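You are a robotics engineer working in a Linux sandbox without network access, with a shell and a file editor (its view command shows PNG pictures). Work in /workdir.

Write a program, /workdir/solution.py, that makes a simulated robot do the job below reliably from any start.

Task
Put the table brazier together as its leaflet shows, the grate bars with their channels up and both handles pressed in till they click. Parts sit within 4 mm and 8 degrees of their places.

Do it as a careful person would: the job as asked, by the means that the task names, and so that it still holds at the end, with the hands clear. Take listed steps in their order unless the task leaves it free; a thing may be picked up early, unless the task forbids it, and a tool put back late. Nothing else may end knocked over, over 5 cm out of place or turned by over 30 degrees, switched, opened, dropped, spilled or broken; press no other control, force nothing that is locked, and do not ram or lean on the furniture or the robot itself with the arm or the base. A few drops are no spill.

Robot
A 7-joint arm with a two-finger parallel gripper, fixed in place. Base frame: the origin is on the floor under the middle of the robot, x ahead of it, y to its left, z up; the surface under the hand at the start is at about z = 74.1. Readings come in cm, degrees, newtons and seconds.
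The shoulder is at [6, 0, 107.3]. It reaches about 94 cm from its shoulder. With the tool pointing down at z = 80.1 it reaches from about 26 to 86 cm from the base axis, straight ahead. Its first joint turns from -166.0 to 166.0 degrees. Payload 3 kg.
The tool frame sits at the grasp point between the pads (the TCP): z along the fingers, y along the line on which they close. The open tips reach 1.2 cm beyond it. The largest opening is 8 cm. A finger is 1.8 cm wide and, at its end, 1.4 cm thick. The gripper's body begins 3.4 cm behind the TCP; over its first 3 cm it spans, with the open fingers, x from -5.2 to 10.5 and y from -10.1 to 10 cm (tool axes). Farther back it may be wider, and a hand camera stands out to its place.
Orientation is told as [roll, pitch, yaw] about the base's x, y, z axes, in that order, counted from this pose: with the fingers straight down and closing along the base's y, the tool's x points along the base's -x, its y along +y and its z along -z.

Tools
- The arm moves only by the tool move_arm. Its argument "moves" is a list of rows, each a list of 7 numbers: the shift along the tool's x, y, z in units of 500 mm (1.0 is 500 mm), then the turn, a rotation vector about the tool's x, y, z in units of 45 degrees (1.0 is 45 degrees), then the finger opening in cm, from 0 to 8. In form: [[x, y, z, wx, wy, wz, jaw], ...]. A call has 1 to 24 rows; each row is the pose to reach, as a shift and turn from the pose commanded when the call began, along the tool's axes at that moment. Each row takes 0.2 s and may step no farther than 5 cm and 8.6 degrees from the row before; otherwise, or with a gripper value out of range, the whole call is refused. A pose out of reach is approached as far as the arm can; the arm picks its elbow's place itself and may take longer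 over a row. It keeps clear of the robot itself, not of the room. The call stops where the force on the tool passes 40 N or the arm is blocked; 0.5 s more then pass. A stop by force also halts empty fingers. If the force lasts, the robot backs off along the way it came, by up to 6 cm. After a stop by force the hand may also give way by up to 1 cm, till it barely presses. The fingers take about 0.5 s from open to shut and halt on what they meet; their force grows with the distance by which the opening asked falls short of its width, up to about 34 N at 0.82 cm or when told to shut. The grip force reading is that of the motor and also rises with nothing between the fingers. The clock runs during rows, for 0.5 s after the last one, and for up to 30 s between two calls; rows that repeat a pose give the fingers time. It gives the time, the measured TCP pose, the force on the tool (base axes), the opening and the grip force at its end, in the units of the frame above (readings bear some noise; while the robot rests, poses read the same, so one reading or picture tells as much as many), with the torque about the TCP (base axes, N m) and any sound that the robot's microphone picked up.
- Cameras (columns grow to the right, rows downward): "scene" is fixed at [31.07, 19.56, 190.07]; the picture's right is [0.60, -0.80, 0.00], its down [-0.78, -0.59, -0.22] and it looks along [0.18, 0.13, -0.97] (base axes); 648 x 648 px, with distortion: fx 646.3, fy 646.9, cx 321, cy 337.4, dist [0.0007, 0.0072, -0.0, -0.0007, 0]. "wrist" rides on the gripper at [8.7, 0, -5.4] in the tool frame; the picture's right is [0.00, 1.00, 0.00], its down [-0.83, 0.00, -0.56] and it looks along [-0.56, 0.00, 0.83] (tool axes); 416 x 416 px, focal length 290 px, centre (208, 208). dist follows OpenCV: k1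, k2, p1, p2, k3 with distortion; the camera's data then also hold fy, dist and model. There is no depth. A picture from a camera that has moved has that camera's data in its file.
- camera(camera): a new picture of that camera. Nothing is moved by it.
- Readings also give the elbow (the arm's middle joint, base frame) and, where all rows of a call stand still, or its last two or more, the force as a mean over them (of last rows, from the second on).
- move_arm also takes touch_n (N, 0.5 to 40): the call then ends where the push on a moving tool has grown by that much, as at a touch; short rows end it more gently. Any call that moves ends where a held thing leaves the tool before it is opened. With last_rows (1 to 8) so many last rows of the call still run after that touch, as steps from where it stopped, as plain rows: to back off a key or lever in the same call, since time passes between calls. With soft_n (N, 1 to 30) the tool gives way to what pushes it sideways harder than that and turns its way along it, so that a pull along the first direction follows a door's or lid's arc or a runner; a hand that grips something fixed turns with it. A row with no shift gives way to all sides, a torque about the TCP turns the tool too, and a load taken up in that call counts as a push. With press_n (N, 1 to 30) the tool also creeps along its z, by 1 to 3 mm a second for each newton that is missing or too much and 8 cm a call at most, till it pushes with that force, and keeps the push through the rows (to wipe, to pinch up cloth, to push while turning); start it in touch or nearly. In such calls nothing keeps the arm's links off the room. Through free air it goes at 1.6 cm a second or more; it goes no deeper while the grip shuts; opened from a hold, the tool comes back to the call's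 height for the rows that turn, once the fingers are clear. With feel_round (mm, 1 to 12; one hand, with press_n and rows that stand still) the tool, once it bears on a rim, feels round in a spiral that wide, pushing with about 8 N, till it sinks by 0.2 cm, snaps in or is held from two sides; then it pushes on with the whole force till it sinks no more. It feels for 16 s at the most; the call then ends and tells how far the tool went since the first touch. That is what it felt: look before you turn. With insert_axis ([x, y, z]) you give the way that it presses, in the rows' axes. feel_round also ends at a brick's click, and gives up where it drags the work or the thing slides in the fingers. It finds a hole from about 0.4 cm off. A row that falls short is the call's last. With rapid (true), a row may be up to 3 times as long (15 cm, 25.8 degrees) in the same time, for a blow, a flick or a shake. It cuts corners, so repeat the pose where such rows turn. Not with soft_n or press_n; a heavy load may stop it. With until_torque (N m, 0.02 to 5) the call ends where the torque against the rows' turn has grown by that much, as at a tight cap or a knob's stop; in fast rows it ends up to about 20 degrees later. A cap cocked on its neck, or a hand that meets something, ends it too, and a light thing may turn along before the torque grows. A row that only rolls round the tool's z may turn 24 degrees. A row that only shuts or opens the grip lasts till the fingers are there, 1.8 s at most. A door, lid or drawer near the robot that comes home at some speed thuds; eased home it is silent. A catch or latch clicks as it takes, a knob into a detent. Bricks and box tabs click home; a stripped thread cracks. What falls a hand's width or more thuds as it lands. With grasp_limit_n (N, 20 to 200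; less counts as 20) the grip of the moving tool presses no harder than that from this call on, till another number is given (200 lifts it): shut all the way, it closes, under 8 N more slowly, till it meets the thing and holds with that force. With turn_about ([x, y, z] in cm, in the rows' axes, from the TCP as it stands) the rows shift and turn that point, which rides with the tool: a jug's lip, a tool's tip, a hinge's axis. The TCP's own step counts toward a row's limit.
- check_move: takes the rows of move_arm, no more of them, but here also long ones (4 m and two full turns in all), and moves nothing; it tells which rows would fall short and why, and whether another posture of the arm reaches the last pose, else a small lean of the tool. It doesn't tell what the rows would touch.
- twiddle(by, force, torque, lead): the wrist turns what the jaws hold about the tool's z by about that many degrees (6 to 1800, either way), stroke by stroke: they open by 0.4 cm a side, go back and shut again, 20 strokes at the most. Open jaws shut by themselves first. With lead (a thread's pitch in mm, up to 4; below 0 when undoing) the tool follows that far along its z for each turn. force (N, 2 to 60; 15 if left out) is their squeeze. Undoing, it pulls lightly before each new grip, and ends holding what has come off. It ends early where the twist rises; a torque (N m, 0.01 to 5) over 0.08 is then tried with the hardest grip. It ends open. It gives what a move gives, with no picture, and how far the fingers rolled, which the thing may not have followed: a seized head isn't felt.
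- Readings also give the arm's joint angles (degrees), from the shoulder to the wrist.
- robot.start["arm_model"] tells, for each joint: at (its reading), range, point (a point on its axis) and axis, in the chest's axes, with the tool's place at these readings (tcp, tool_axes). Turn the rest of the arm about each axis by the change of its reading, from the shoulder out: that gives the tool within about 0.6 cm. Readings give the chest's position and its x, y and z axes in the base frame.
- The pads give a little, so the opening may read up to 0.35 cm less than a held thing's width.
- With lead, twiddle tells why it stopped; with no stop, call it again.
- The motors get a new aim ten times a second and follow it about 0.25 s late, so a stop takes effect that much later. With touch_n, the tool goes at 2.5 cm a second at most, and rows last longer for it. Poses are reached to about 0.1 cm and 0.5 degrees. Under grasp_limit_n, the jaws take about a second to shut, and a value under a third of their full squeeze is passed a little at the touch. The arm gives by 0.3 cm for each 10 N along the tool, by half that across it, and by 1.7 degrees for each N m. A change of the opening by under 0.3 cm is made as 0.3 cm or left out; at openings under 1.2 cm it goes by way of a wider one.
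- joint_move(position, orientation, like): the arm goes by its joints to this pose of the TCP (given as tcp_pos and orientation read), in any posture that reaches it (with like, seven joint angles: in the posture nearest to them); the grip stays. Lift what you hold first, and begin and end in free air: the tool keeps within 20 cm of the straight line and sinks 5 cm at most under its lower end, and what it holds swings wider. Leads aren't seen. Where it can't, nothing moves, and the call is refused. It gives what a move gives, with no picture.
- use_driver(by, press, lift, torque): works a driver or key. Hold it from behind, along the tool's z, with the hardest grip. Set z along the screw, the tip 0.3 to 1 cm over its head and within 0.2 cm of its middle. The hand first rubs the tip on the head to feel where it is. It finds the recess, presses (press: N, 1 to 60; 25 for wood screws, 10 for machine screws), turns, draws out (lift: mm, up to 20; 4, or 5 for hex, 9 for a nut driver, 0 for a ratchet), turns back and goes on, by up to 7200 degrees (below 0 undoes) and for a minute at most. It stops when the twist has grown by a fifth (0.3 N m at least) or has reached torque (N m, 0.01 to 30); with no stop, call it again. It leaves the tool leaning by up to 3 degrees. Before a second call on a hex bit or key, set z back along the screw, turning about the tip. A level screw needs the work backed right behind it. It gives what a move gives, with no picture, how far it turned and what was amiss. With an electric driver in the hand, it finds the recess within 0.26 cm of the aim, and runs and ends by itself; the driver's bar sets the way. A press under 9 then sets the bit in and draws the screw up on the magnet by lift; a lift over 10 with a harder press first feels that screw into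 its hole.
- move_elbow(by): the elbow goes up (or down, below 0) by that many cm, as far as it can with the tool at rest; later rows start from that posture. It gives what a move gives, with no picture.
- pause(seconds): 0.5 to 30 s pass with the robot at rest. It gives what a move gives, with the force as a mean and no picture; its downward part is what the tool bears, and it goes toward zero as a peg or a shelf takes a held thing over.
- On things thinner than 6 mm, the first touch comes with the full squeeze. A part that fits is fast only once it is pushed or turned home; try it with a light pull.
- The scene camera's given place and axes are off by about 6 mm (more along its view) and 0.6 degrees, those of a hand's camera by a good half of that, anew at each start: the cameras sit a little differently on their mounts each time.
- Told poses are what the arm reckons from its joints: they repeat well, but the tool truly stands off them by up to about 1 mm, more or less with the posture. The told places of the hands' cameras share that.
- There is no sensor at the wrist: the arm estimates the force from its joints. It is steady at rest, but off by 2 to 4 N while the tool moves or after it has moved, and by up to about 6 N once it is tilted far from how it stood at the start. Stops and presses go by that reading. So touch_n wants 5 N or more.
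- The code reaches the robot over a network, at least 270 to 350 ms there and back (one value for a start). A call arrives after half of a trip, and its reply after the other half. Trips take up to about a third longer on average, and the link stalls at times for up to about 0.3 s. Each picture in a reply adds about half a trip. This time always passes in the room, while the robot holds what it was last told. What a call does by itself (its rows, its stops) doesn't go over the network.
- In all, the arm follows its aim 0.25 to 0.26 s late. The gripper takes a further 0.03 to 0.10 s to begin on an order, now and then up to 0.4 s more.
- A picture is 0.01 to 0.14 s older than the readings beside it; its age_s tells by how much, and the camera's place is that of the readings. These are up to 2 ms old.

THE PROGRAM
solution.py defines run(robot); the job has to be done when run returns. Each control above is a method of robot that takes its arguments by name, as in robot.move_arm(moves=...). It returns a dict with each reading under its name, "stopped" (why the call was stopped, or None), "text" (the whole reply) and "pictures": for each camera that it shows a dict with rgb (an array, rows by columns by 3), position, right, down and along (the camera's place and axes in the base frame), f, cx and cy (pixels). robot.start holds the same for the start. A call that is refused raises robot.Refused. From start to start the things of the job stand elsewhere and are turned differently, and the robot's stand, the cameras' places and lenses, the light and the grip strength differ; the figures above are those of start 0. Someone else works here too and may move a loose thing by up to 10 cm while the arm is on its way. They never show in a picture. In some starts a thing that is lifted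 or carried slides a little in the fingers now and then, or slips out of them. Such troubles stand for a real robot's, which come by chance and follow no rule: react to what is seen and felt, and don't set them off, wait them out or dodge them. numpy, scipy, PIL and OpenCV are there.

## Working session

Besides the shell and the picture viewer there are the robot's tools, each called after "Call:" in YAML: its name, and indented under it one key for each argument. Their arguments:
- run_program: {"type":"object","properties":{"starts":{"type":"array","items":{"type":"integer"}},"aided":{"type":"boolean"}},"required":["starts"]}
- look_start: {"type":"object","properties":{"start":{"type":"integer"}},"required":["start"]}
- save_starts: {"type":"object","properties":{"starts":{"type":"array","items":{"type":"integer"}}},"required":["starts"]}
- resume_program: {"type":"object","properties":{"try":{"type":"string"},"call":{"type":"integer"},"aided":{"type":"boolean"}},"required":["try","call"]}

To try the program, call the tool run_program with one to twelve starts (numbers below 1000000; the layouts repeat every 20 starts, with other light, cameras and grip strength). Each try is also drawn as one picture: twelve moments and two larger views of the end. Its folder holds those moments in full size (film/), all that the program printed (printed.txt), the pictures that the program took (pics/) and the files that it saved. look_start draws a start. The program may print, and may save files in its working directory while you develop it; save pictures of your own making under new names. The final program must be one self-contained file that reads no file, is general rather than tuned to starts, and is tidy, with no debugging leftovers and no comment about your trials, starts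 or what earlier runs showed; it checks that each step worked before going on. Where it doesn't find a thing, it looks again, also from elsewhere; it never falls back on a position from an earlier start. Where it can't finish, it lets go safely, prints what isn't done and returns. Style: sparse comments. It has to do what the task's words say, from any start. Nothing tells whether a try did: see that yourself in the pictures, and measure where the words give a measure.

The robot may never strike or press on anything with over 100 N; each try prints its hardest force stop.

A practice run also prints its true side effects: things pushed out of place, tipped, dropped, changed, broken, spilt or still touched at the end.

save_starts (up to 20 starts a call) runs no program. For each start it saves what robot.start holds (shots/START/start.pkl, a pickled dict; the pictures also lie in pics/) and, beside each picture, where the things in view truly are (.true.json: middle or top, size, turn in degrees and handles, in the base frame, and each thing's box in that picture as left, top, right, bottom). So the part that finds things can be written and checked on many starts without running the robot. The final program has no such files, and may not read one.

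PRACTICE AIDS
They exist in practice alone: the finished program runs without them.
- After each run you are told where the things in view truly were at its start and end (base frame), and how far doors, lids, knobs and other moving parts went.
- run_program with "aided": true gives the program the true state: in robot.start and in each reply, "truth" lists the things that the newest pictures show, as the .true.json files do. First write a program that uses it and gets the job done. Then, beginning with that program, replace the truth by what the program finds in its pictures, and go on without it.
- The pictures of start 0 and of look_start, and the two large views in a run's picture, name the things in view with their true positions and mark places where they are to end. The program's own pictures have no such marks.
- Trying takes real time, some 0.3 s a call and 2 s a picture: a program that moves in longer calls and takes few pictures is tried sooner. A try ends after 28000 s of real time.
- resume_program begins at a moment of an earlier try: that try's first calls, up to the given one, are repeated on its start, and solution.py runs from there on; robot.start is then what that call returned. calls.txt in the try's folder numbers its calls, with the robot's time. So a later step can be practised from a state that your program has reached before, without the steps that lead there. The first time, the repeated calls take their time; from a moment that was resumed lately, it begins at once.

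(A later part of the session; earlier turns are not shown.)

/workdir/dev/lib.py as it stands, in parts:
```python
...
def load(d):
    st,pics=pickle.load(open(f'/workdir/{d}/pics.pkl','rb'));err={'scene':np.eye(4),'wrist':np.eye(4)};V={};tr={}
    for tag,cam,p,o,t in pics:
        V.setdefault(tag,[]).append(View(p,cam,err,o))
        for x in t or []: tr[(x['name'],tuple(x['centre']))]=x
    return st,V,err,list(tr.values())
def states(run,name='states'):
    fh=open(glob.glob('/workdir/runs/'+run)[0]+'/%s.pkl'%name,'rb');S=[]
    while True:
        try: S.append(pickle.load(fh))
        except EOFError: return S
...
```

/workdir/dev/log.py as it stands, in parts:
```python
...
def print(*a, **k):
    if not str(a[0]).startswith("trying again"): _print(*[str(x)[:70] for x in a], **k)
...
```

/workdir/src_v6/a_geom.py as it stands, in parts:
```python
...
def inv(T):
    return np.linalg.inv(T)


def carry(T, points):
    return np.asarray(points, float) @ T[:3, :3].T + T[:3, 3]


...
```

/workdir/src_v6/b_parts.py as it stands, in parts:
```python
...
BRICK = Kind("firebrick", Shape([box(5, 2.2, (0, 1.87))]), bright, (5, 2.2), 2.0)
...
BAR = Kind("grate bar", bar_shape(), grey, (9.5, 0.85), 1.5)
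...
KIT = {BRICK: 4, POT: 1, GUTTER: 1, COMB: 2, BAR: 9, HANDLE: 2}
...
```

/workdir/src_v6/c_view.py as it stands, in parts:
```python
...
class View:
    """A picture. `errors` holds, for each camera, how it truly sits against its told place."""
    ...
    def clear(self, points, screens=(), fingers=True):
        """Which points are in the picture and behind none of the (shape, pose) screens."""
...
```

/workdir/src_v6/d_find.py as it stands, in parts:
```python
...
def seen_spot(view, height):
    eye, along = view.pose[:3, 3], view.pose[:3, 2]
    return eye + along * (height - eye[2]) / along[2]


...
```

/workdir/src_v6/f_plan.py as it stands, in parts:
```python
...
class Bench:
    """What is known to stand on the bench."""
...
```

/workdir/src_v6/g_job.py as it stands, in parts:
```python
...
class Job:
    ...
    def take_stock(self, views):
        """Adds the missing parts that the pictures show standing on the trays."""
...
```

```bash
cd /workdir && cat dev/log.py | head -120; cat dev/collect.py; ls runs/047_start115/pics | head -50; cat runs/047_start115/pics/$(ls runs/047_start115/pics | grep -v true | grep json | sed -n 4p)
```

```text
import pickle, time
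np.set_printoptions(precision=2, suppress=True, linewidth=220)
def log(*a):
    with open("log.txt", "a") as f:
        print(*[round(float(x), 2) if isinstance(x, (float, np.floating)) else x for x in a], file=f)
def log_move(arm, n, miss, options):
    r = arm.reading
    extra = {k: r[k] for k in r if k not in ("text", "time", "tcp_pos", "orientation", "force", "torque", "opening", "grip_force", "joint angles", "elbow", "chest position", "chest axes", "mean force", "truth", "pictures", "stopped") and "joints allow" not in k}
    log("   mv#%d t%.1f n%d" % (SPY["spy"].n, r["time"], n), np.array(r["tcp_pos"]), np.array(r["orientation"]), "miss", miss, "F", arm.force.round(1), "M", np.array(r["torque"]), "jaw", arm.jaw, r["opening"], r["grip_force"], "q", np.array(r["joint angles"]).round().astype(int), "el", round(r["elbow"][2]), options or "", (r["stopped"] or "")[:70], str({k: v for k, v in extra.items() if not k.startswith("stopped in")} or ""))
SPY = {"truths": {}}
class Spy:
    def __init__(s, robot):
        s.r = robot; s.start = robot.start; s.Refused = robot.Refused; s.n = 0; s.truth = robot.start.get("truth"); SPY["spy"] = s; s.last = None
    def __getattr__(s, name):
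        def call(**k):
            s.n += 1
            r = getattr(s.r, name)(**k)
            if r.get("truth"): s.truth = SPY.setdefault("truths", {})[s.n] = r["truth"]
            for c, p in (r.get("pictures") or {}).items(): SPY[tuple(np.round(p["position"], 2))] = s.n
            return r
        return call
def number(v): return SPY.get(tuple(np.round(v.told[:3, 3], 2)), 0)
def log_fit(tag, part, before, views, screens, quality):
    spy = SPY["spy"]; c = carry(part.pose, [0, 0, part.kind.height / 2])
    tr = [t for t in spy.truth or [] if part.kind.name.split()[-1] in t["name"]]
    t = min(tr, key=lambda t: np.linalg.norm(c - t["centre"])) if tr else None
    log(" #%d" % spy.n, tag, part.kind.name, "moved", untwist(inv(before) @ part.pose), "support", quality,
        *(("err", part.pose[:3, :3].T @ (c - t["centre"]), "tilt", tilt_of(part.pose), t["tilt"]) if t else ()))
    with open("fits.pkl", "ab") as f:
        names = {id(k.shape): k.name for k in (PAN, *KIT, *STANDS.values())}
        pickle.dump(dict(n=spy.n, tag=tag, kind=part.kind.name, before=before, pose=part.pose, views=[(number(v), v.opening) for v in views], errors=dict(views[0].errors), screens=[(names[id(s)], T) for s, T in screens], truth=t), f)
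def log_truth(job):
    tr = SPY["spy"].truth
    if tr:
        P = inv(job.bench.pan.pose)
        log("TRUTH", *["%s%s t%d" % (t["name"].split()[-1], carry(P, t["centre"]), t["tilt"]) for t in tr if abs(carry(P, t["centre"])[0]) < 16 and abs(carry(P, t["centre"])[1]) < 11])
RESUME = None
def log_review(job, spot, views):
    log("NOTE review")
    save_state(job, "reviews.pkl", spot=spot, views=[(number(v), v.opening) for v in views], truths=[SPY["truths"].get(number(v)) for v in views])
def save_state(job, name="states.pkl", **more):
    b = job.bench
    with open(name, "ab") as f:
        pickle.dump(dict(**more, set_back=b.set_back, pulls={k.name: [(m.tool, g) for m, g in v] for k, v in b.pulls.items()}, doubts=job.doubts, tries=job.tries, homes=[("firebrick", T) for T in b.homes], clicked=[p.name for p in job.clicked], n=SPY["spy"].n, errors=job.errors, frame=b.frame, pan=b.pan.pose, leaflets=b.leaflets, rails=[(p.kind.name, p.pose) for p in b.stands], jaw=job.arm.jaw, hold=job.hold, held=job.held and (b.parts.index(job.held), HANDLING[job.held.kind].pinches.index(job.pinch)),
                         parts=[(p.kind.name, p.pose, p.place and p.place.name, p.stray) for p in b.parts]), f)
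def restore(job):
    if not RESUME: return False
    import base64
    st = pickle.loads(base64.b64decode(RESUME)); K = {k.name: k for k in (*KIT, *STANDS.values())}
    SPY["spy"].n = st["n"]; job.errors.update(st["errors"]); b = job.bench = Bench(st["frame"], st["leaflets"]); b.pan.pose = st["pan"]
    b.stands = [Part(K[n], T) for n, T in st["rails"]]; job.arm.jaw = st["jaw"]
    for n, T, place, *more in st["parts"]:
        b.parts.append(Part(K[n], T, *more)); b.parts[-1].place = next((p for p in PLACES if p.name == place), None)
    job.doubts = st.get("doubts", [] if st.get("doubt") is None else [st["doubt"]]); job.tries = st.get("tries", 2); b.homes = [T for n, T in st["homes"] if n == "firebrick"]; job.clicked = {p for p in PLACES if p.name in st.get("clicked", ())}
    b.set_back = st.get("set_back", 0.0)
    for n, v in st.get("pulls", {}).items(): b.pulls[K[n]] = [(Move(0, None, T, 0.5), g) for T, g in v]
    if st["held"]: job.held = b.parts[st["held"][0]]; job.pinch = HANDLING[job.held.kind].pinches[st["held"][1]]; job.hold = st["hold"]
    return True
_run, _print = run, print
def print(*a, **k):
    if not str(a[0]).startswith("trying again"): _print(*[str(x)[:70] for x in a], **k)
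def run(robot):
    try: _run(robot)
    except Exception as e:
        import traceback; log("NOTE CRASH", repr(e)); log(traceback.format_exc()); _print("CRASH", repr(e))

def run(robot):
    arm=Arm(robot);pics=[]
    def shot(tag,cam='wrist'):
        r=robot.camera(camera=cam);pics.append((tag,cam,r['pictures'][cam],arm.opening,r.get('truth')))
    p=robot.start['pictures']['scene'];mid=p['position']+p['along']*(BENCH_GUESS-p['position'][2])/p['along'][2]
    az=azimuth(mid)
    side=1 if azimuth(arm.pose[:3,3])>az else -1
    for a in (30*side,0,-30*side):
        arm.follow(looking(carry(level([6,0,BENCH_GUESS],az+a),[55,0,0]),az+a,28,50));shot('over')
    t=robot.start['truth'][0];P=level([*t['centre'][:2],t['foot_top_z'][0]],t['yaw']);y=yaw_of(P)+90
    log('mid in pan',carry(inv(P),mid))
    for tg,yaw,sl,d in (((33*side,-9,0),0,10,30),((7*side,0,7),0,25,22),((7,0,7),-65,25,22),((0,-16,0),0,12,31),((-7,0,7),90,35,22),((7,0,7),90,5,22),((-7*side,0,7),0,25,22),((-33*side,-9,0),0,10,30)):
        T=looking(carry(P,tg),y+yaw,sl,d);log(tg,stretch(T),wrist_turn(T),T[2,3]-P[2,3])
        arm.follow(T);shot('cal' if tg[2] else 'survey')
    shot('scene','scene')
    pickle.dump((robot.start,pics),open('pics.pkl','wb'))
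000_scene.json
000_scene.png
000_wrist.json
000_wrist.png
001_scene.json
001_scene.png
003_wrist.json
003_wrist.png
006_wrist.json
006_wrist.png
008_wrist.json
008_wrist.png
011_wrist.json
011_wrist.png
013_wrist.json
013_wrist.png
016_wrist.json
016_wrist.png
018_wrist.json
018_wrist.png
021_wrist.json
021_wrist.png
023_wrist.json
023_wrist.png
026_wrist.json
026_wrist.png
028_wrist.json
028_wrist.png
031_wrist.json
031_wrist.png
033_wrist.json
033_wrist.png
036_wrist.json
036_wrist.png
038_wrist.json
038_wrist.png
041_wrist.json
041_wrist.png
044_wrist.json
044_wrist.png
046_wrist.json
046_wrist.png
049_wrist.json
049_wrist.png
052_wrist.json
052_wrist.png
054_wrist.json
054_wrist.png
057_wrist.json
057_wrist.png
{"position": [30.61, 19.57, 118.12], "right": [-0.619, 0.7855, -0.0023], "down": [0.6913, 0.5461, 0.4732], "along": [0.3729, 0.2913, -0.881], "f": 289.5, "cx": 208.0, "cy": 208.0, "age_s": 0.053}
```

```bash
cd /workdir && grep -n "cand firebrick\|stock firebrick\|NOTE\|MISHAP" runs/047_start115/log.txt | sed 's/  */ /g' | cut -c1-120 | sed -n 34,90p; sed -n '/^class Plan/,/^class \|^def /p' src/c_view.py
```

```text
160:stock firebrick 0.85 [ 28.71 -19.94 0.89] 0.47
161:stock firebrick 0.84 [ 38.69 -10.86 0.87] 1.57
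162:stock firebrick 0.83 [36.61 8.68 0.74] 10.84
166:stock firebrick 0.71 [-29.29 8.08 1.14] 4.75
181:NOTE sign grate bar 0.37
218:NOTE survey
231: cand firebrick 0.77 0.45 0.45 [ 7.1 -21.6 0. ] 4
232: cand firebrick 0.76 0.83 0.83 [ 38.7 -10.9 -0. ] 2
233: cand firebrick 0.75 0.65 0.65 [-29. 4.2 0. ] 2
234: cand firebrick 0.74 0.66 0.66 [-27.6 8.5 -0.2] 5
235: cand firebrick 0.74 0.59 0.59 [-27. -5.6 0.2] 5
236: cand firebrick 0.73 0.68 0.68 [-29.3 8.3 0. ] 4
237: cand firebrick 0.72 0.73 0.73 [-29.5 14.9 0.4] 2
238: cand firebrick 0.72 0.55 0.55 [-24.1 -8.4 0.1] 3
239: cand firebrick 0.71 0.82 0.82 [36.6 8.7 -0.1] 11
240: cand firebrick 0.71 0.65 0.64 [-29.1 4.6 0.1] 7
241: cand firebrick 0.7 0.61 0.6 [-26.1 -1.9 -0. ] 5
242: cand firebrick 0.69 0.75 0.73 [32.3 -3.1 -0. ] 1
243: cand firebrick 0.69 0.64 0.63 [-27.9 12.3 -0.3] 2
244: cand firebrick 0.68 0.55 0.5 [-41. -9. -0.6] 5
286:stock firebrick 0.83 [ 38.68 -10.85 0.85] 1.53
287:stock firebrick 0.82 [36.6 8.66 0.77] 10.75
289:stock firebrick 0.73 [32.28 -3.07 0.86] 0.69
379:NOTE way out [-2.79 -1.09 0. ]
465:NOTE pull comb [-6.23 0.45 -0. ] 0.0
470:NOTE survey
879:NOTE pull grate bar [-4.17 -0.1 -0. ] 0.0
887:NOTE survey
895:NOTE unwind
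class Plan:
    """A picture laid out on a level plane, in the axes of a frame."""

    CELL = 0.25

    def __init__(self, view, frame, x, y):
        X, Y = np.meshgrid(*(np.arange(*span(a), self.CELL) for a in (x, y)))
        points = carry(frame, np.dstack([X, Y, 0 * X]))
        coarse = view.clear(points[::2, ::2].reshape(-1, 3)).reshape(X[::2, ::2].shape).astype(np.uint8)
        known = cv2.resize(cv2.erode(coarse, np.ones((3, 3))), X.shape[::-1])
        known[len(known) // 2, known.shape[1] // 2] |= not known.any()
        left, top, width, height = cv2.boundingRect(known)
        crop = slice(top, top + height), slice(left, left + width)
        self.frame, self.points, self.known = frame, points[crop], known[crop] > 0
        self.image = view.sample(view.project(self.points))

    def outlines(self, kind, count):
        """The places where the outline of a kind stands out most."""
        rise = rising(kind.tint(*np.moveaxis(self.image, 2, 0)), 1.3) * self.known[..., None]
        n = int(np.hypot(*kind.half) / self.CELL) + 2

        def score(yaw):
            R = turn(z=yaw)[:2, :2]
            cells = (kind.rim[:, :2] @ R.T / self.CELL).round().astype(int) + n
            kernel = np.zeros((2 * n + 1, 2 * n + 1, 2), np.float32)
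            np.add.at(kernel, (cells[:, 1], cells[:, 0]), -kind.rim[:, 2:] @ R.T)
            return sum(cv2.filter2D(rise[..., k].copy(), -1, kernel[..., k].copy()) for k in (0, 1))

        step = 180 if kind is POT else 2.5 if kind.half[0] > 9 else 5
        return self.peaks(score, step, kind.half, count)

    def dark_patches(self, half, count):
        red = self.image[..., 0] / np.percentile(self.image[self.known][:, 0], 60)
        darkness = (np.clip(2.5 - 5 * red, -1, 1) * self.known).astype(np.float32)
        X, Y = np.meshgrid(*[np.arange(-75, 76) * self.CELL] * 2)

        def score(yaw):
            inside = (abs(carry(turn(z=-yaw), np.dstack([X, Y, 0 * X]))[..., :2]) < half).all(2)
            return cv2.filter2D(darkness, -1, (inside / inside.sum()).astype(np.float32))

        return self.peaks(score, 4, half, count)

    def peaks(self, score, step, half, count):
        scores = np.array([score(yaw) for yaw in np.arange(0, 180, step)])
        best, yaws = np.where(self.known, scores.max(0), -9), scores.argmax(0) * step
        found = []
        for _ in range(count):
            i = np.unravel_index(best.argmax(), best.shape)
            T = level(self.points[i], yaw_of(self.frame) + yaws[i])
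            found.append((best[i], T))
            best[(abs(carry(inv(T), self.points)[..., :2]) < np.add(half, 1)).all(2)] = -9
        return found
```

```bash
cd /workdir && python3 - <<'E'
import cv2,numpy as np
d='runs/047_start115/pics/'
ims=[cv2.imread(d+'001_scene.png')]
ims=[cv2.resize(ims[0],(832,832))]
w=[cv2.imread(d+'%03d_wrist.png'%n) for n in (11,13,38,41)]
cv2.imwrite('v/a.png',np.hstack([ims[0],np.vstack([np.hstack(w[:2]),np.hstack(w[2:])])]))
E
sed -n '1,/^class Plan/p' src/c_view.py
```

```text
# ---------------------------------------------------------------- pictures

MOUNT = np.array([[0, -0.827, -0.5622, 8.63], [1, 0, 0, 0], [0, -0.5622, 0.827, -5.3], [0, 0, 0, 1]])
DIRECTIONS = 12


class View:
    """A picture. `errors` holds, for each camera, how it truly sits against its told place."""

    def __init__(self, picture, camera, errors, opening=8.0):
        self.camera, self.errors, self.opening = camera, errors, opening
        self.told = shift(*picture["position"])
        axes = np.array([picture[k] for k in ("right", "down", "along")], float).T
        self.told[:3, :3] = Rotation.from_matrix(axes).as_matrix()
        self.tool = self.told @ inv(MOUNT) if camera == "wrist" else None
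        self.focal = np.array([picture["f"], picture.get("fy", picture["f"])])
        self.centre = np.array([picture["cx"], picture["cy"]]) - 0.5
        rgb = np.ascontiguousarray(picture["rgb"], dtype=np.uint8)
        if picture.get("dist") is not None:
            K = np.diag([*self.focal, 1.0])
            K[:2, 2] = self.centre
            rgb = cv2.undistort(rgb, K, np.array(picture["dist"], float))
        self.rgb = rgb
        self.image = cv2.GaussianBlur(rgb.astype(np.float32), (0, 0), 0.6)
        self.size = np.array(rgb.shape[1::-1])
        self._maps, self._rise = {}, (None, None)

    @property
    def pose(self):
        return self.told @ self.errors[self.camera]

    def pixels(self, local):
        return local[..., :2] / np.maximum(local[..., 2:], 0.1) * self.focal + self.centre

    def project(self, points):
        return self.pixels(carry(inv(self.pose), points))

    def rays(self, pixels):
        flat = (pixels - self.centre) / self.focal
        return unit(np.concatenate([flat, np.ones_like(flat[..., :1])], -1) @ self.pose[:3, :3].T)

    def inside(self, pixels, margin=3):
        return ((pixels > margin) & (pixels < self.size - 1 - margin)).all(-1)

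    def sample(self, pixels, image=None):
        grid = np.asarray(pixels, np.float32)
        flat = grid.reshape(len(grid), -1, 2)
        out = cv2.remap(self.image if image is None else image, flat[..., 0], flat[..., 1],
                        cv2.INTER_LINEAR, borderMode=cv2.BORDER_REPLICATE)
        return out.reshape(grid.shape[:-1] + out.shape[2:])

    def fingers(self):
        if self.tool is None:
            return []
        return [(FINGER, self.tool @ turn(z=a) @ shift(y=self.opening / 2)) for a in (0, 180)]

    def clear(self, points, screens=(), fingers=True):
        """Which points are in the picture and behind none of the (shape, pose) screens."""
        local = carry(inv(self.pose), points)
        free = (local[:, 2] > 2) & self.inside(self.pixels(local))
        for shape, T in list(screens) + (self.fingers() if fingers else []):
            back = inv(T)
            grown = 0.1 if shape is FINGER else -0.02
            free[free] = ~shape.hides(carry(back, points[free]), carry(back, self.pose[:3, 3]), grown)
        return free

    def tint_rise(self, cue, slack):
        if self._rise[0] != (cue, slack):
            self._rise = (cue, slack), rising(cue(*np.moveaxis(self.image, 2, 0)), slack / 2)
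        return self._rise[1]

    def edge_maps(self, slack):
        """For each direction, how much of an edge lies within `slack` pixels, in hundredths."""
        if slack not in self._maps:
            gx, gy = (cv2.Sobel(self.image, cv2.CV_32F, *d, scale=1 / 8) for d in ((1, 0), (0, 1)))
            light = cv2.GaussianBlur(self.image.mean(2), (0, 0), 2) + 40
            xx, xy, yy = ((a * b).sum(2) / light ** 2 for a, b in ((gx, gx), (gx, gy), (gy, gy)))
            maps = []
            for a in np.arange(DIRECTIONS) * np.pi / DIRECTIONS:
                c, s = float(np.cos(a)), float(np.sin(a))
                power = c * c * xx + 2 * c * s * xy + s * s * yy
                m = power / (power + 0.05 ** 2) * (power / (xx + yy + 1e-9)) ** 6
                m = cv2.dilate(m, np.ones((2 * int(slack / 2) + 1,) * 2, np.uint8))
                m = cv2.GaussianBlur(m, (0, 0), slack / 2)
                maps.append(np.rint(100 * m - 50 * cv2.blur(m, (21, 21))).astype(np.int8))
            self._maps[slack] = np.array(maps)
        return self._maps[slack]


class Edges:
    """The edges of a shape that one picture shows."""

    def __init__(self, view, shape, T, screens=(), cue=None):
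        index, out = shape.facing(carry(inv(T), view.pose[:3, 3]))
        free = view.clear(carry(T, shape.points[index]), screens, shape is not FINGER)
        self.view, self.cue, self.out = view, cue, out[free]
        self.points, self.tangents = shape.points[index[free]], shape.tangents[index[free]]
        rays = unit(self.points - carry(inv(T), view.pose[:3, 3]))
        self.crosswise = abs((unit(np.cross(rays, self.tangents)) * unit(np.cross(rays, [1, 0, 0]))).sum(1)) < 0.9

    def __len__(self):
        return len(self.points)

    def trace(self, T):
        """Camera coordinates, pixels, picture normals, and whether these point off the shape."""
        M = inv(self.view.pose) @ T
        local = carry(M, self.points)
        pixels = self.view.pixels(local)
        along, out = (self.view.pixels(local + 0.01 * d @ M[:3, :3].T) - pixels
                      for d in (self.tangents, self.out))
        normals = unit(np.c_[-along[:, 1], along[:, 0]])
        return local, pixels, normals, np.sign((out * normals).sum(1))

    def match(self, T, spread):
        """For each point the likeliest colour step across it: its offset in pixels and its weight."""
        local, pixels, normals, outward = self.trace(T)
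        s = np.arange(-np.ceil(2.5 * spread) - 1, np.ceil(2.5 * spread) + 1.01, 0.5)
        line = pixels[:, None] + s[:, None] * normals[:, None]
        side = np.c_[normals[:, 1], -normals[:, 0]][:, None]
        profile = sum(self.view.sample(line + k * side) for k in (-1.5, 0, 1.5)) / 3
        slope = np.linalg.norm(profile[:, 2:] - profile[:, :-2], axis=2)
        a, b, c = slope[:, :-2], slope[:, 1:-1], slope[:, 2:]
        peak = (b > a) & (b >= c)
        offsets = s[2:-2] + np.where(peak, 0.25 * (c - a) / np.maximum(2 * b - a - c, 1e-6), 0)
        power = (b / (profile[:, 2:-2].mean(2) + 40)) ** 2
        likely = peak * power / (power + 0.05 ** 2) * np.exp(-0.5 * (offsets / spread) ** 2)
        if self.cue:
            tint = self.cue(*np.moveaxis(profile, 2, 0))
            fall = (tint[:, :-4] - tint[:, 4:]) * outward[:, None]
            likely *= np.where(outward[:, None] == 0, 0.7, 0.55 + 0.45 * np.tanh(5 * fall))
        best = np.arange(len(self)), likely.argmax(1)
        return local, normals, offsets[best], likely[best]

    def scores(self, T, poses, slack):
        """How well each of the poses near T lies on picture edges, summed for long and cross edges."""
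        _, _, normals, outward = self.trace(T)
        way = np.round(np.arctan2(normals[:, 1], normals[:, 0]) * DIRECTIONS / np.pi).astype(int)
        M = (inv(self.view.pose) @ poses).astype(np.float32)
        sums = np.zeros((2, len(poses)))
        for k, group in enumerate((~self.crosswise, self.crosswise)):
            use = np.flatnonzero(group)
            if len(use):
                use = use[np.linspace(0, len(use) - 1, min(len(use), 120)).astype(int)]
                local = self.points[use] @ M[:, :3, :3].transpose(0, 2, 1) + M[:, None, :3, 3]
                at = np.clip(self.view.pixels(local).round(), 0, self.view.size - 1).astype(int)
                u, v = at[..., 0], at[..., 1]
                score = self.view.edge_maps(slack)[way[use] % DIRECTIONS, v, u] / 100
                if self.cue:
                    rise = self.view.tint_rise(self.cue, slack)[v, u]
                    score = score - (rise * (normals * outward[:, None])[use]).sum(-1)
                sums[k] = score.mean(1) * group.sum()
        return sums


def rising(tint, blur):
    """The direction in which a tint rises, of length near 1 at a clear step."""
    smooth = cv2.GaussianBlur(tint, (0, 0), blur)
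    g = np.dstack([cv2.Sobel(smooth, cv2.CV_32F, *d, scale=0.3 * blur) for d in ((1, 0), (0, 1))])
    return g / np.sqrt((g ** 2).sum(2, keepdims=True) + 0.25)


def grid(*axes):
    """Poses for all combinations of (reach, step) along x, y, z and about x, y, z."""
    ticks = [np.arange(-round(a[0] / a[1]), round(a[0] / a[1]) + 1) * a[1] if a else [0] for a in axes]
    d = np.array(list(itertools.product(*ticks, *[[0]] * (6 - len(axes)))), float)
    poses = np.tile(np.eye(4), (len(d), 1, 1))
    poses[:, :3, 3] = d[:, :3]
    poses[:, :3, :3] = Rotation.from_rotvec(d[:, 3:], degrees=True).as_matrix()
    return poses


def visible(kind, T, views, screens):
    return [e for e in (Edges(v, kind.shape, T, screens, kind.cue) for v in views) if len(e)]


def search(kind, T, views, offsets, slack, screens=(), count=1):
    """The few of these offsets from a pose that suit the pictures best, each with its score."""
    edges = visible(kind, T, views, screens)
    if not edges:
        return [(0.0, T)]
    counts = sum(np.array([(~e.crosswise).sum(), e.crosswise.sum()]) for e in edges)
    score = 1 / (counts + 8) @ sum(e.scores(T, T @ offsets, slack) for e in edges)
    corners = offsets[:, :3, :3] @ box(*kind.half, (0, kind.height)).T + offsets[:, :3, 3:]
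    found = []
    for _ in range(count):
        best = score.argmax()
        found.append((score[best], T @ offsets[best]))
        score[abs(corners - corners[best]).max((1, 2)) < 0.45] = -9
    return found


def pulls(edges, T, spread):
    """Weighted misses, and how they change with the shape's pose and with the camera's."""
    local, normals, miss, weight = edges.match(T, spread)
    g = normals * edges.view.focal / local[:, 2:]
    g = np.c_[g, -(g * local[:, :2]).sum(1) / local[:, 2]]
    own = g @ (inv(edges.view.pose) @ T)[:3, :3]
    J = np.c_[own, np.radians(np.cross(edges.points, own)), -g, -np.radians(np.cross(local, g))]
    root = np.sqrt(weight) / max(spread, 1.2)
    return miss * root, J * root[:, None]


def fit(kind, T, views, sigma, screens=(), spreads=(3, 2, 1.3, 0.9), prior=None):
    """Moves a pose onto the pictures' edges; sigma is how far it is expected to be from the prior."""
    prior = T if prior is None else prior
    stiff = 1 / np.array(sigma, float) ** 2
    for spread in spreads:
        edges = visible(kind, T, views, screens)
        for _ in range(3):
            H, b = np.diag(stiff), -stiff * untwist(inv(prior) @ T)
            for e in edges:
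                miss, J = pulls(e, T, spread)
                H, b = H + J[:, :6].T @ J[:, :6], b + J[:, :6].T @ miss
            T = T @ twist(np.linalg.solve(H, b))
    return T


def support(kind, T, views, screens=(), cross_weight=4.0):
    """From 0 to 1: how much of the long edges and of the cross edges the pictures bear out."""
    edges = visible(kind, T, views, screens)
    if not edges:
        return 0.0
    weight = np.concatenate([e.match(T, 1.3)[3] for e in edges])
    cross = np.concatenate([e.crosswise for e in edges])
    share = np.where(cross, min(cross_weight, (~cross).sum() / max(cross.sum(), 1)), 1.0)
    return float((weight * share).sum() / (share.sum() + 3))


def exposure(kind, T, views, screens):
    """How much of a part the pictures show, counted in whole views of it."""
    return sum(map(len, visible(kind, T, views, screens))) / len(kind.shape.facing(np.array([9, 12, 30]))[0])


def evidence(kind, T, views, screens):
    """Above zero where the pictures speak for a pose, and the more so the more they show of it."""
    chance = 0.45 if kind is HANDLE else 0.55
    return (support(kind.plain(), T, views, screens) - chance) * exposure(kind, T, views, screens)


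def settle(kind, T, views, offsets, sigma, screens=(), count=2, slack=3):
    """The pose near T that the pictures bear out best, with its support."""
    starts = [T] + [S for _, S in search(kind, T, views, offsets, slack, screens, count)]
    fits = [fit(kind, S, views, sigma, screens, (3, 1.8, 1.1)) for S in starts]
    quality, T = max(((support(kind, S, views, screens), S) for S in fits), key=first)
    alike = [(support(kind, T @ shift(x), views, screens) - 0.015, T @ shift(x)) for x in kind.repeats]
    return max([(quality, T)] + alike, key=first)


def calibrate(kind, T, views, sigma, camera_sigma, spreads=(3, 2, 1.3, 0.9, 0.7)):
    """Fits how the camera truly sits, together with a thing's pose. The fingers count as marks."""
    errors, camera = views[0].errors, views[0].camera
    stiff, prior = 1 / np.r_[sigma, camera_sigma] ** 2, T
    for spread in spreads:
        edges = visible(kind, T, views, ()) if kind else []
        marks = [(Edges(v, shape, pose), pose) for v in views for shape, pose in v.fingers()]
        for _ in range(3):
            H, b = np.diag(stiff), -stiff * np.r_[untwist(inv(prior) @ T), untwist(errors[camera])]
            for e, pose in [(e, T) for e in edges] + marks:
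                miss, J = pulls(e, pose, spread)
                if pose is not T:
                    J[:, :6] = 0
                H, b = H + J.T @ J, b + J.T @ miss
            d = np.linalg.solve(H, b)
            T, errors[camera] = T @ twist(d[:6]), errors[camera] @ twist(d[6:])
    return T


def find_fingers(views):
    offsets = grid((1.2, 0.1), (1.2, 0.1), (1.2, 0.2))
    score = 0
    for v in views:
        for shape, pose in v.fingers():
            score += Edges(v, shape, pose).scores(pose, v.pose @ offsets @ inv(v.pose) @ pose, 3).sum(0)
    views[0].errors["wrist"] = views[0].errors["wrist"] @ inv(offsets[np.argmax(score)])
    calibrate(None, np.eye(4), views, np.ones(6), [0.5] * 3 + [0.15] * 3)


class Plan:
```

View /workdir/v/a.png

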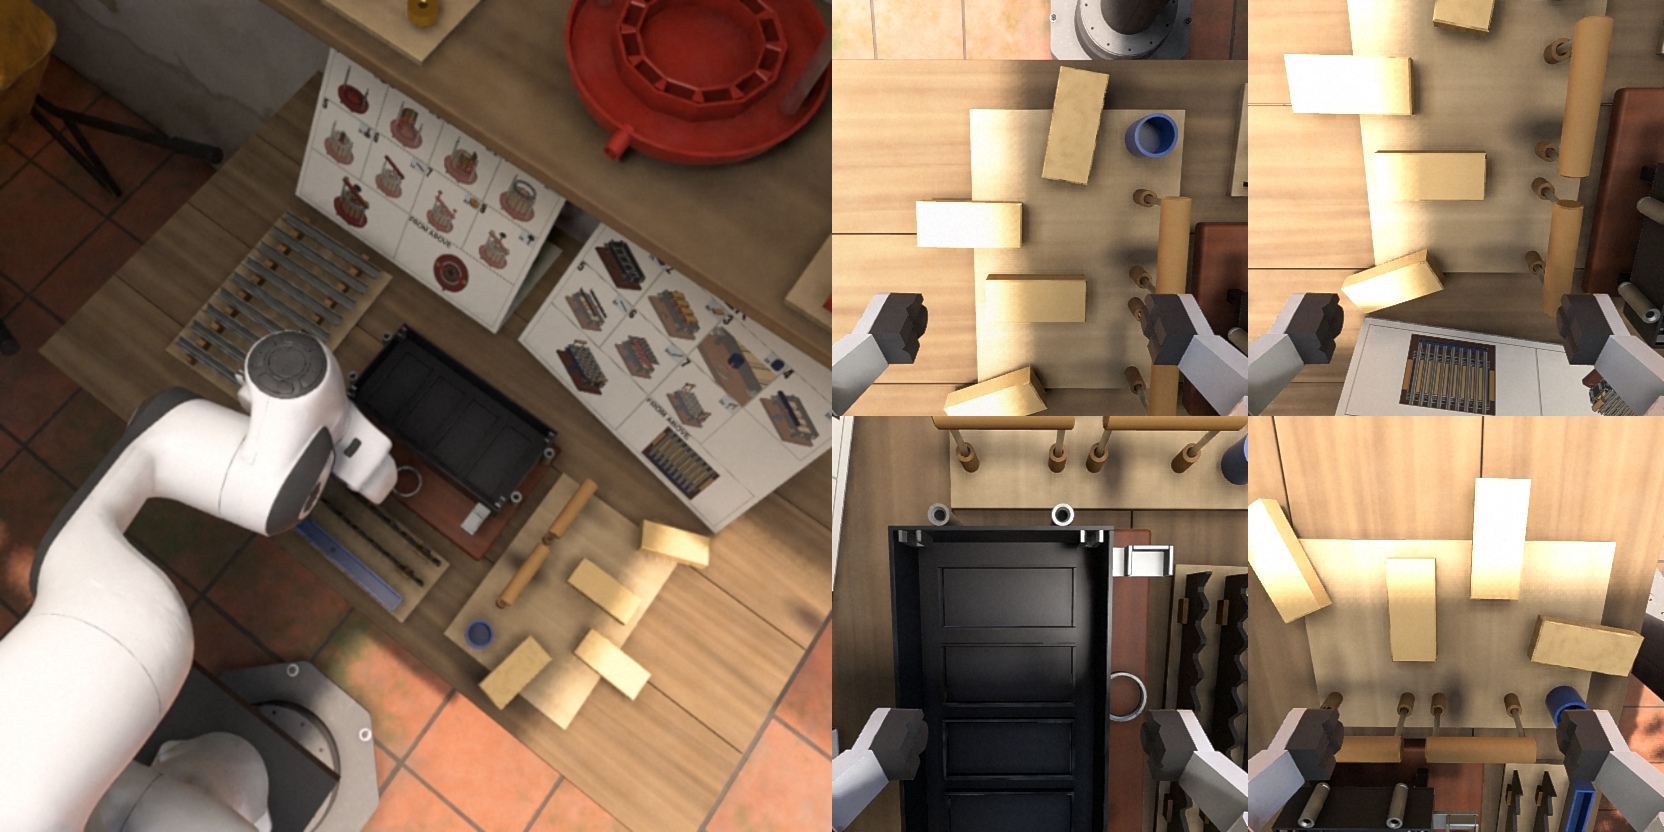

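```bash
cd /workdir && grep -l "take_stock" t*.py dev/*.py; f=$(grep -l "take_stock" t*.py | tail -1); cat $f; ls runs | sed 's/_start.*//' | uniq -c | awk '{printf "%s:%s ",$2,$1}'; du -sh runs; grep -n "cand grate\|stock grate" runs/047_start115/log.txt | sed 's/  */ /g' | grep " 15\.\| 16\." 
```

```text
t25.py
t26.py
t27.py
exec(open('dev/lib.py').read())
cal=pickle.load(open('dev/cal.pkl','rb'));ims=[]
L=[]
def log(*a): L.append(a)
for d in sorted(cal)[slice(*map(int,sys.argv[1:]))]:
    st,V,err,tr=load(d);T,e=cal[d];err.update(e);L.clear();t0=time.time()
    j=Job.__new__(Job);b=j.bench=Bench(T,find_leaflets(V['over'],T));vs=V['over']+V['survey']
    j.take_stock(KIT,vs);line=''
    for k in KIT:
        acc=[a[2] for a in L if a[0]=='stock' and a[1]==k.name];rej=[a[4] for a in L if 'cand' in a[0] and a[1]==k.name and a[4] not in acc]
        line+=' %s %d %.2f/%.2f(%d)'%(k.name[-5:],len(acc),min(acc),max(rej+[0]),len(rej))
    print(d[14:],line,'%.0f'%(time.time()-t0))
002:1 003:1 004:1 005:1 007:2 008:8 009:1 010:1 011:2 012:1 013:1 014:1 015:8 016:1 017:7 018:1 019:1 020:5 021:1 022:4 023:8 024:1 025:1 026:10 028:2 029:4 030:1 031:1 032:1 033:1 034:1 035:1 036:8 037:8 038:1 039:6 040:1 041:1 042:8 043:4 044:1 045:1 046:1 047:8 3.3G	runs
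57: cand grate bar 0.56 0.57 0.26 [31.4 16. -1.4] 8
63: cand grate bar 0.48 0.56 0.22 [31.3 16. -1.4] 10
144: cand grate bar 0.56 0.59 0.28 [31.2 16. -1.4] 8
149: cand grate bar 0.49 0.59 0.25 [31.3 16. -1.4] 8
270: cand grate bar 0.56 0.59 0.3 [31.2 15.9 -1.3] 8
273: cand grate bar 0.49 0.59 0.27 [31.2 15.9 -1.3] 8
278: cand grate bar 0.46 0.62 0.51 [-34.1 16.7 -0.1] 7
303:stock grate bar 0.51 [-34.11 16.72 2.02] 7.36
500: cand grate bar 0.55 0.59 0.28 [31.4 16. -1.4] 8
504: cand grate bar 0.48 0.59 0.25 [31.3 16. -1.4] 8
507: cand grate bar 0.46 0.61 0.5 [-34.1 16.9 -0.2] 7
527:stock grate bar 0.5 [-34.14 16.9 1.85] 6.98
907: cand grate bar 0.55 0.6 0.23 [31.4 16.2 -1.6] 8
912: cand grate bar 0.48 0.6 0.2 [31.3 16.2 -1.6] 8
```

```bash
cd /workdir && grep -n "stock grate\|refit grate" runs/047_start115/log.txt | sed 's/  */ /g' | sed -n 8,60p | cut -c1-170; grep -n "grate bar" runs/047_start115/printed.txt | head -3;  python3 - <<'E'
import cv2,numpy as np
d='/workdir/runs/047_start115/pics/'
w=[cv2.imread(d+'%03d_wrist.png'%n) for n in (3,6,8,26,28,31)]
cv2.imwrite('/workdir/v/a.png',np.vstack([np.hstack(w[:3]),np.hstack(w[3:])]))
E
```

```text
169:stock grate bar 0.66 [-32.9 -8.2 2.15] 0.11
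170:stock grate bar 0.66 [-32.72 -11.61 2.23] 0.69
171:stock grate bar 0.66 [-33.37 2.02 2.08] 0.36
172:stock grate bar 0.65 [-33.85 12.3 2. ] 1.23
174:stock grate bar 0.63 [-33.07 -4.77 2.06] 0.48
175:stock grate bar 0.63 [-33.24 -1.37 2.05] 0.17
294:stock grate bar 0.67 [-32.9 -8.17 2.1 ] 0.21
295:stock grate bar 0.66 [-32.74 -11.59 2.16] 0.58
296:stock grate bar 0.65 [-33.54 5.53 1.95] 0.59
297:stock grate bar 0.65 [-33.37 2.07 2.01] 0.3
298:stock grate bar 0.65 [-33.83 12.42 1.9 ] 1.5
300:stock grate bar 0.64 [-33.07 -4.73 1.98] 0.35
301:stock grate bar 0.63 [-33.7 8.96 1.94] 0.81
302:stock grate bar 0.61 [-33.35 -1.28 1.81] 4.23
303:stock grate bar 0.51 [-34.11 16.72 2.02] 7.36
518:stock grate bar 0.67 [-32.88 -8.16 2.1 ] 0.07
519:stock grate bar 0.67 [-32.72 -11.58 2.26] 0.89
520:stock grate bar 0.66 [-33.35 2.04 2.08] 0.15
522:stock grate bar 0.65 [-33.05 -4.73 2.03] 0.47
523:stock grate bar 0.64 [-33.5 5.5 2.02] 0.81
524:stock grate bar 0.63 [-33.84 12.38 1.95] 1.03
525:stock grate bar 0.62 [-33.29 -1.26 1.79] 4.36
526:stock grate bar 0.62 [-33.68 8.9 2.02] 0.49
527:stock grate bar 0.5 [-34.14 16.9 1.85] 6.98
594: #300 refit grate bar moved [ 0.03 0.01 -0.02 0.51 0.01 -0.18] support 0.63 err [-0.02 -0.01 0.04] tilt 0.55 0
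598: #302 refit grate bar moved [-0. -0. 0.01 0.15 0.22 0.09] support 0.66 err [-0.02 -0.02 0.05] tilt 0.29 0
619: #318 refit grate bar moved [ 0.06 -0.01 -0.01 -0.07 0.01 -0.15] support 0.86 err [ 0.02 -0.01 -0.06] tilt 0.07 0
625: #320 refit grate bar moved [-0.02 0.01 0.01 -0.04 0.02 0.03] support 0.63 err [-0.01 0.01 -0.08] tilt 0.06 0
629: #322 refit grate bar moved [ 0.02 -0.01 0.06 -0.04 -0.1 -0.04] support 0.66 err [ 0.01 -0. -0.02] tilt 0.05 0
650: #338 refit grate bar moved [-0.01 0.06 -0. -0.09 0.03 0.16] support 0.84 err [-0.05 0.06 -0.05] tilt 0.1 0
653: #338 refit grate bar moved [ 0.09 0.09 0.01 -0.1 -0.01 -0.03] support 0.87 err [-0.05 -0.01 -0.04] tilt 0.1 0
659: #340 refit grate bar moved [ 0. 0. 0.02 -0.25 -0.03 0.06] support 0.62 err [-0.03 0.03 -0.15] tilt 0.35 0
663: #342 refit grate bar moved [ 0.03 -0.04 0.14 -0.09 -0.46 -0.13] support 0.66 err [ 0. -0. -0.01] tilt 0.12 0
684: #358 refit grate bar moved [ 0.01 0.09 0.04 -0.05 0.04 0.09] support 0.88 err [-0.01 0. -0. ] tilt 0.07 0
687: #358 refit grate bar moved [-0.02 0.08 0.06 -0.03 -0.02 0.22] support 0.87 err [-0.05 0.09 0.01] tilt 0.04 0
690: #358 refit grate bar moved [ 0.08 0.11 0.04 0.08 0.2 -0.08] support 0.93 err [-0.05 0.02 -0.01] tilt 0.21 0
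696: #360 refit grate bar moved [ 0.03 -0.05 0.04 2.93 0.04 0.03] support 0.58 err [-0.11 0.09 -0.36] tilt 1.45 0
700: #362 refit grate bar moved [ 0.04 -0.06 0.27 1.32 -0.17 -0.1 ] support 0.65 err [-0.08 0.01 -0.09] tilt 0.14 0
721: #378 refit grate bar moved [-0.03 0.06 0.01 -0.07 0.05 0.08] support 0.83 err [-0.04 0.06 -0.03] tilt 0.09 0
724: #378 refit grate bar moved [ 0. 0.07 0.02 -0.02 0. 0.18] support 0.81 err [-0.03 0.07 -0.02] tilt 0.02 0
727: #378 refit grate bar moved [0.01 0.06 0.02 0.08 0.04 0.02] support 0.8 err [-0.02 0.06 -0.02] tilt 0.09 0
733: #380 refit grate bar moved [-0.01 0. 0.01 -0.08 -0.01 0.02] support 0.62 err [ 0. 0.01 -0.1 ] tilt 0.12 0
737: #382 refit grate bar moved [ 0.02 -0.03 0.1 -0.13 -0.25 -0.07] support 0.68 err [ 0.02 -0.02 -0.01] tilt 0.18 0
758: #398 refit grate bar moved [ 0.02 0.11 0.03 -0.08 0.09 0.04] support 0.84 err [ 0. -0.01 -0.02] tilt 0.12 0
761: #398 refit grate bar moved [ 0.02 0.09 0.03 -0.01 0.11 -0.09] support 0.84 err [-0.02 0.06 -0.02] tilt 0.11 0
764: #398 refit grate bar moved [-0.01 0.07 0.03 -0.09 0.1 -0. ] support 0.8 err [-0.04 0.05 -0.01] tilt 0.13 0
770: #400 refit grate bar moved [-0.03 -0.03 0.02 -0.61 0.01 -0.06] support 0.6 err [-0.04 0.03 -0.15] tilt 0.31 0
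774: #402 refit grate bar moved [ 0.02 -0.04 0.13 -0.31 -0.26 -0.07] support 0.67 err [-0.02 -0. -0.02] tilt 0.15 0
795: #418 refit grate bar moved [-0.04 0.1 -0.05 -0.06 0.05 0.09] support 0.83 err [-0.05 -0.01 -0.09] tilt 0.08 0
798: #418 refit grate bar moved [ 0.05 0.04 -0.05 -0.13 0.01 0.03] support 0.8 err [ 0.03 0.03 -0.09] tilt 0.13 0
801: #418 refit grate bar moved [ 0.01 0.03 -0.04 -0.06 -0.02 -0.01] support 0.82 err [-0.03 0.02 -0.09] tilt 0.06 0
807: #420 refit grate bar moved [ 0.01 -0.05 0.03 -0.22 0.1 0.23] support 0.59 err [-0.07 0.03 -0.15] tilt 0.32 0
811: #422 refit grate bar moved [ 0.01 -0.04 0.14 -0.17 0.18 0.05] support 0.66 err [-0.05 -0.01 -0.02] tilt 0.19 0
```

View /workdir/v/a.png

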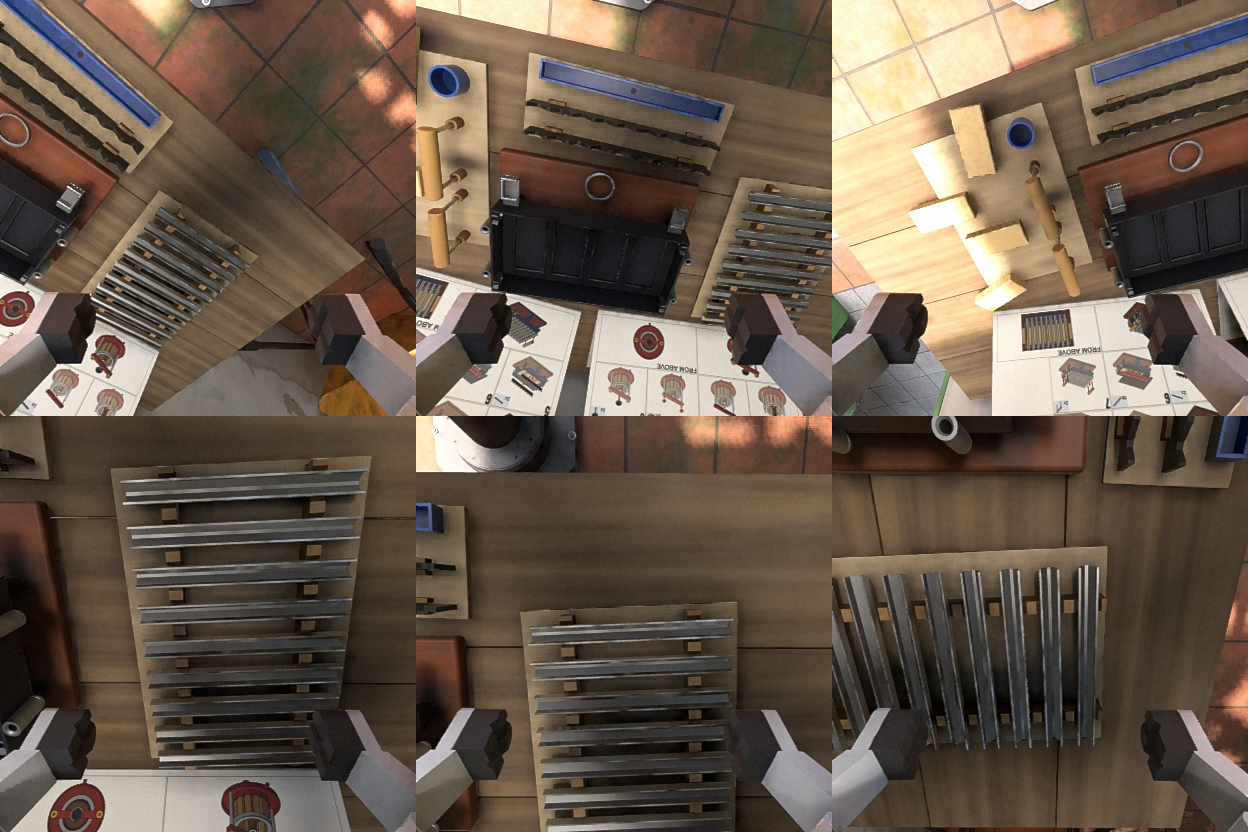

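```bash
cd /workdir && cat > t52.py <<'E'
exec(open('dev/lib.py').read())
import os,re
from PIL import Image
L=[]
def log(*a): L.append(a)
def first_views(d):
    st=states(d.split('/')[-1])[0];err=dict(st['errors']);V=[]
    for f in sorted(glob.glob(d+'/pics/*_wrist.png')):
        n=int(os.path.basename(f)[:3])
        if 0<n<=st['n']:
            p=json.load(open(f[:-3]+'json'));p['rgb']=np.array(Image.open(f).convert('RGB'));V.append(View(p,'wrist',err,7.99))
    return st,V
if __name__=='__main__':
  D=[d for g in sys.argv[3:] for d in sorted(glob.glob('runs/'+g)) if os.path.exists(d+'/states.pkl')]
  for d in D[int(sys.argv[1])::int(sys.argv[2])]:
    try: st,V=first_views(d)
    except Exception as e: print(d,'skip',e);continue
    if len(V)!=16: continue
    L.clear();t0=time.time()
    j=Job.__new__(Job);b=j.bench=Bench(st['frame'],st['leaflets'])
    def close(v):
        x,y,_=carry(inv(st['frame']),seen_spot(v,st['frame'][2,3]+7));return abs(abs(x)-7)<4 and abs(y)<4
    vs=V[:3]+[v for v in V[3:] if not close(v)]
    j.take_stock(vs);line=''
    for k in KIT:
        acc=[a[2] for a in L if a[0]=='stock' and a[1]==k.name];rej=[a[4] for a in L if 'cand' in a[0] and a[1]==k.name and a[4] not in acc]
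        line+=' %s %d%s %.2f/%.2f(%d)'%(k.name[-3:],len(acc),'!' if len(acc)<KIT[k] else '',min(acc+[1]),max(rej+[0]),len(rej))
    fb=[p for p in b.parts if p.kind is BRICK and carry(inv(b.frame),p.centre)[0]<0]
    ys=np.diff(sorted(carry(inv(b.frame),p.centre)[1] for p in b.parts if p.kind is BAR))
    print(d[5:],len(vs),line,'FALSE' if fb else '','pitch %.2f..%.2f'%(ys.min(),ys.max()),'%.0f'%(time.time()-t0),flush=True)
E
export OMP_NUM_THREADS=1; (python3 t52.py 0 2 '036*' '037*' '039*' '043*' '047*' '026*' '023*' > o1.txt &  python3 t52.py 1 2 '036*' '037*' '039*' '043*' '047*' '026*' '023*' > o2.txt; wait); sort o1.txt o2.txt | cut -c1-190
```

```text
(no output)
```

```bash
cd /workdir && python3 - <<'E'
exec(open('dev/lib.py').read())
for r in ('047_start115','043_start105','037_*','026_*'):
    st=states(r)[0];print(r,st['n'],[f[-13:-10] for f in sorted(glob.glob(glob.glob('runs/'+r)[0]+'/pics/*_wrist.png'))[:20]])
E
head -5 runs/047_start115/calls.txt | cut -c1-100
```

```text
047_start115 33 ['000', '003', '006', '008', '011', '013', '016', '018', '021', '023', '026', '028', '031', '033', '036', '038', '041', '044', '046', '049']
043_start105 32 ['000', '002', '004', '007', '010', '012', '015', '017', '020', '022', '025', '027', '030', '032', '035', '037', '040', '043', '045', '053']
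037_* 32 ['000', '002', '004', '007', '010', '012', '015', '017', '020', '022', '025', '027', '030', '032', '035', '037', '040', '043', '045', '049']
026_* 32 ['000', '002', '005', '007', '010', '012', '015', '017', '020', '022', '025', '027', '030', '032', '035', '037', '039', '042', '045', '053']
1 0.2 s camera
2 2.6 s move_arm
3 3.0 s camera
4 5.5 s move_arm
5 5.9 s camera
```

```bash
cd /workdir && cat show.py; cat pk.py; ls runs/047_start115/pics | grep -c "wrist.png"; grep -c camera runs/047_start115/calls.txt; sed -n 1,36p runs/047_start115/calls.txt | awk '{printf "%s:%s ",$1,$4}'
```

```text
exec(open('/workdir/dev/lib.py').read())
from PIL import Image
K={k.name:k for k in (PAN,*KIT,*STANDS.values())}
def pic(d,n,err,opening=8):
    calls=[int(l.split()[0]) for l in open(d+'/calls.txt') if l.rstrip().endswith('camera')]
    fs=sorted(glob.glob(f'{d}/pics/*.png'),key=lambda f:int(f.split('/')[-1].split('_')[0]))
    f=fs[calls.index(n)-len(calls)];j=json.load(open(f[:-3]+'json'));j['rgb']=np.array(Image.open(f).convert('RGB'));return View(j,f[:-4].split('_')[-1],err,opening)
def records(d):
    out=[]
    with open(d+'/fits.pkl','rb') as f:
        while True:
            try: out.append(pickle.load(f))
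            except EOFError: return out
def unpack(d,r): return K[r['kind']],[pic(d,n,r['errors'],o) for n,o in r['views']],[(K[n].shape,T) for n,T in r['screens']]
if __name__=='__main__':
    ims=[]
    for a in sys.argv[1:]:
        if '_' in a: d=glob.glob('/workdir/runs/'+a)[0];R=records(d);continue
        a=str(max(int(l.split()[0]) for l in open(d+'/calls.txt') if l.rstrip().endswith('camera') and int(l.split()[0])<=int(a)));rs=[r for r in R if r['n']==int(a)]
        if not rs: ims.append(overlay(pic(d,int(a),R[0]['errors']),[],416,text=a));continue
        k,vs,sc=unpack(d,rs[-1])
        ims.append(overlay(vs[-1],[(K[r['kind']].shape,r['pose'],(0,255,0) if r['tag']!='pan' else (255,0,255)) for r in rs],416,text=a))
    sheet(ims,n=min(3,len(ims)))
# pk.py run call... : pictures of an unlogged run ; pk.py run : the call pattern
import sys,glob,json
from PIL import Image,ImageDraw
d=glob.glob('runs/'+sys.argv[1])[0]
C=[l.split() for l in open(d+'/calls.txt')]
calls=[int(c[0]) for c in C if c[-1]=='camera']
fs=sorted(glob.glob(f'{d}/pics/*.png'),key=lambda f:int(f.split('/')[-1].split('_')[0]))[-len(calls):]
if len(sys.argv)==2:
    print(' '.join(f"{n}:{','.join('%.0f'%x for x in json.load(open(f[:-3]+'json'))['position'])}" for n,f in zip(calls,fs)))
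else:
    ns=[max(c for c in calls if c<=int(a)) for a in sys.argv[2:]];cols=min(3,len(ns)) if len(ns)<7 else 4;S=416 if cols<4 else 320
    W=Image.new('RGB',(S*cols,S*-(-len(ns)//cols)))
    for i,n in enumerate(ns):
        im=Image.open(fs[calls.index(n)]).convert('RGB').point(lambda v:255*(v/255)**.7).resize((S,S));ImageDraw.Draw(im).text((4,4),str(n),fill=(255,255,0));W.paste(im,(S*(i%cols),S*(i//cols)))
    W.save('v/a.png')
169
169
1:camera 2:move_arm 3:camera 4:move_arm 5:camera 6:move_arm 7:camera 8:move_arm 9:camera 10:move_arm 11:camera 12:move_arm 13:camera 14:move_arm 15:camera 16:move_arm 17:camera 18:move_arm 19:camera 20:move_arm 21:camera 22:move_arm 23:camera 24:move_arm 25:camera 26:move_arm 27:camera 28:move_arm 29:camera 30:move_arm 31:camera 32:move_arm 33:camera 34:move_arm 35:camera 36:move_arm 
```

```bash
cd /workdir && python3 - <<'E'
s=open('t52.py').read()
a=s.index("    for f in sorted(glob.glob(d+'/pics");b=s.index("    return st,V")
s=s[:a]+'''    calls=[int(l.split()[0]) for l in open(d+'/calls.txt') if l.rstrip().endswith('camera')]
    fs=sorted(glob.glob(f'{d}/pics/*.png'),key=lambda f:int(f.split('/')[-1].split('_')[0]))[-len(calls):]
    for n,f in zip(calls,fs):
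        if n<=st['n'] and 'wrist' in f:
            p=json.load(open(f[:-3]+'json'));p['rgb']=np.array(Image.open(f).convert('RGB'));V.append(View(p,'wrist',err,7.99))
'''+s[b:]
open('t52.py','w').write(s)
E
export OMP_NUM_THREADS=1; time (python3 t52.py 0 2 '036*' '037*' '039*' '043*' '047*' '026*' '023*' > o1.txt &  python3 t52.py 1 2 '036*' '037*' '039*' '043*' '047*' '026*' '023*' > o2.txt; wait); sort o1.txt o2.txt | cut -c1-190; sort o1.txt o2.txt > o_before.txt
```

```text
Still running in the background as job /tmp/bash_jobs.1000/06b017107d59 (pid 20934).
```

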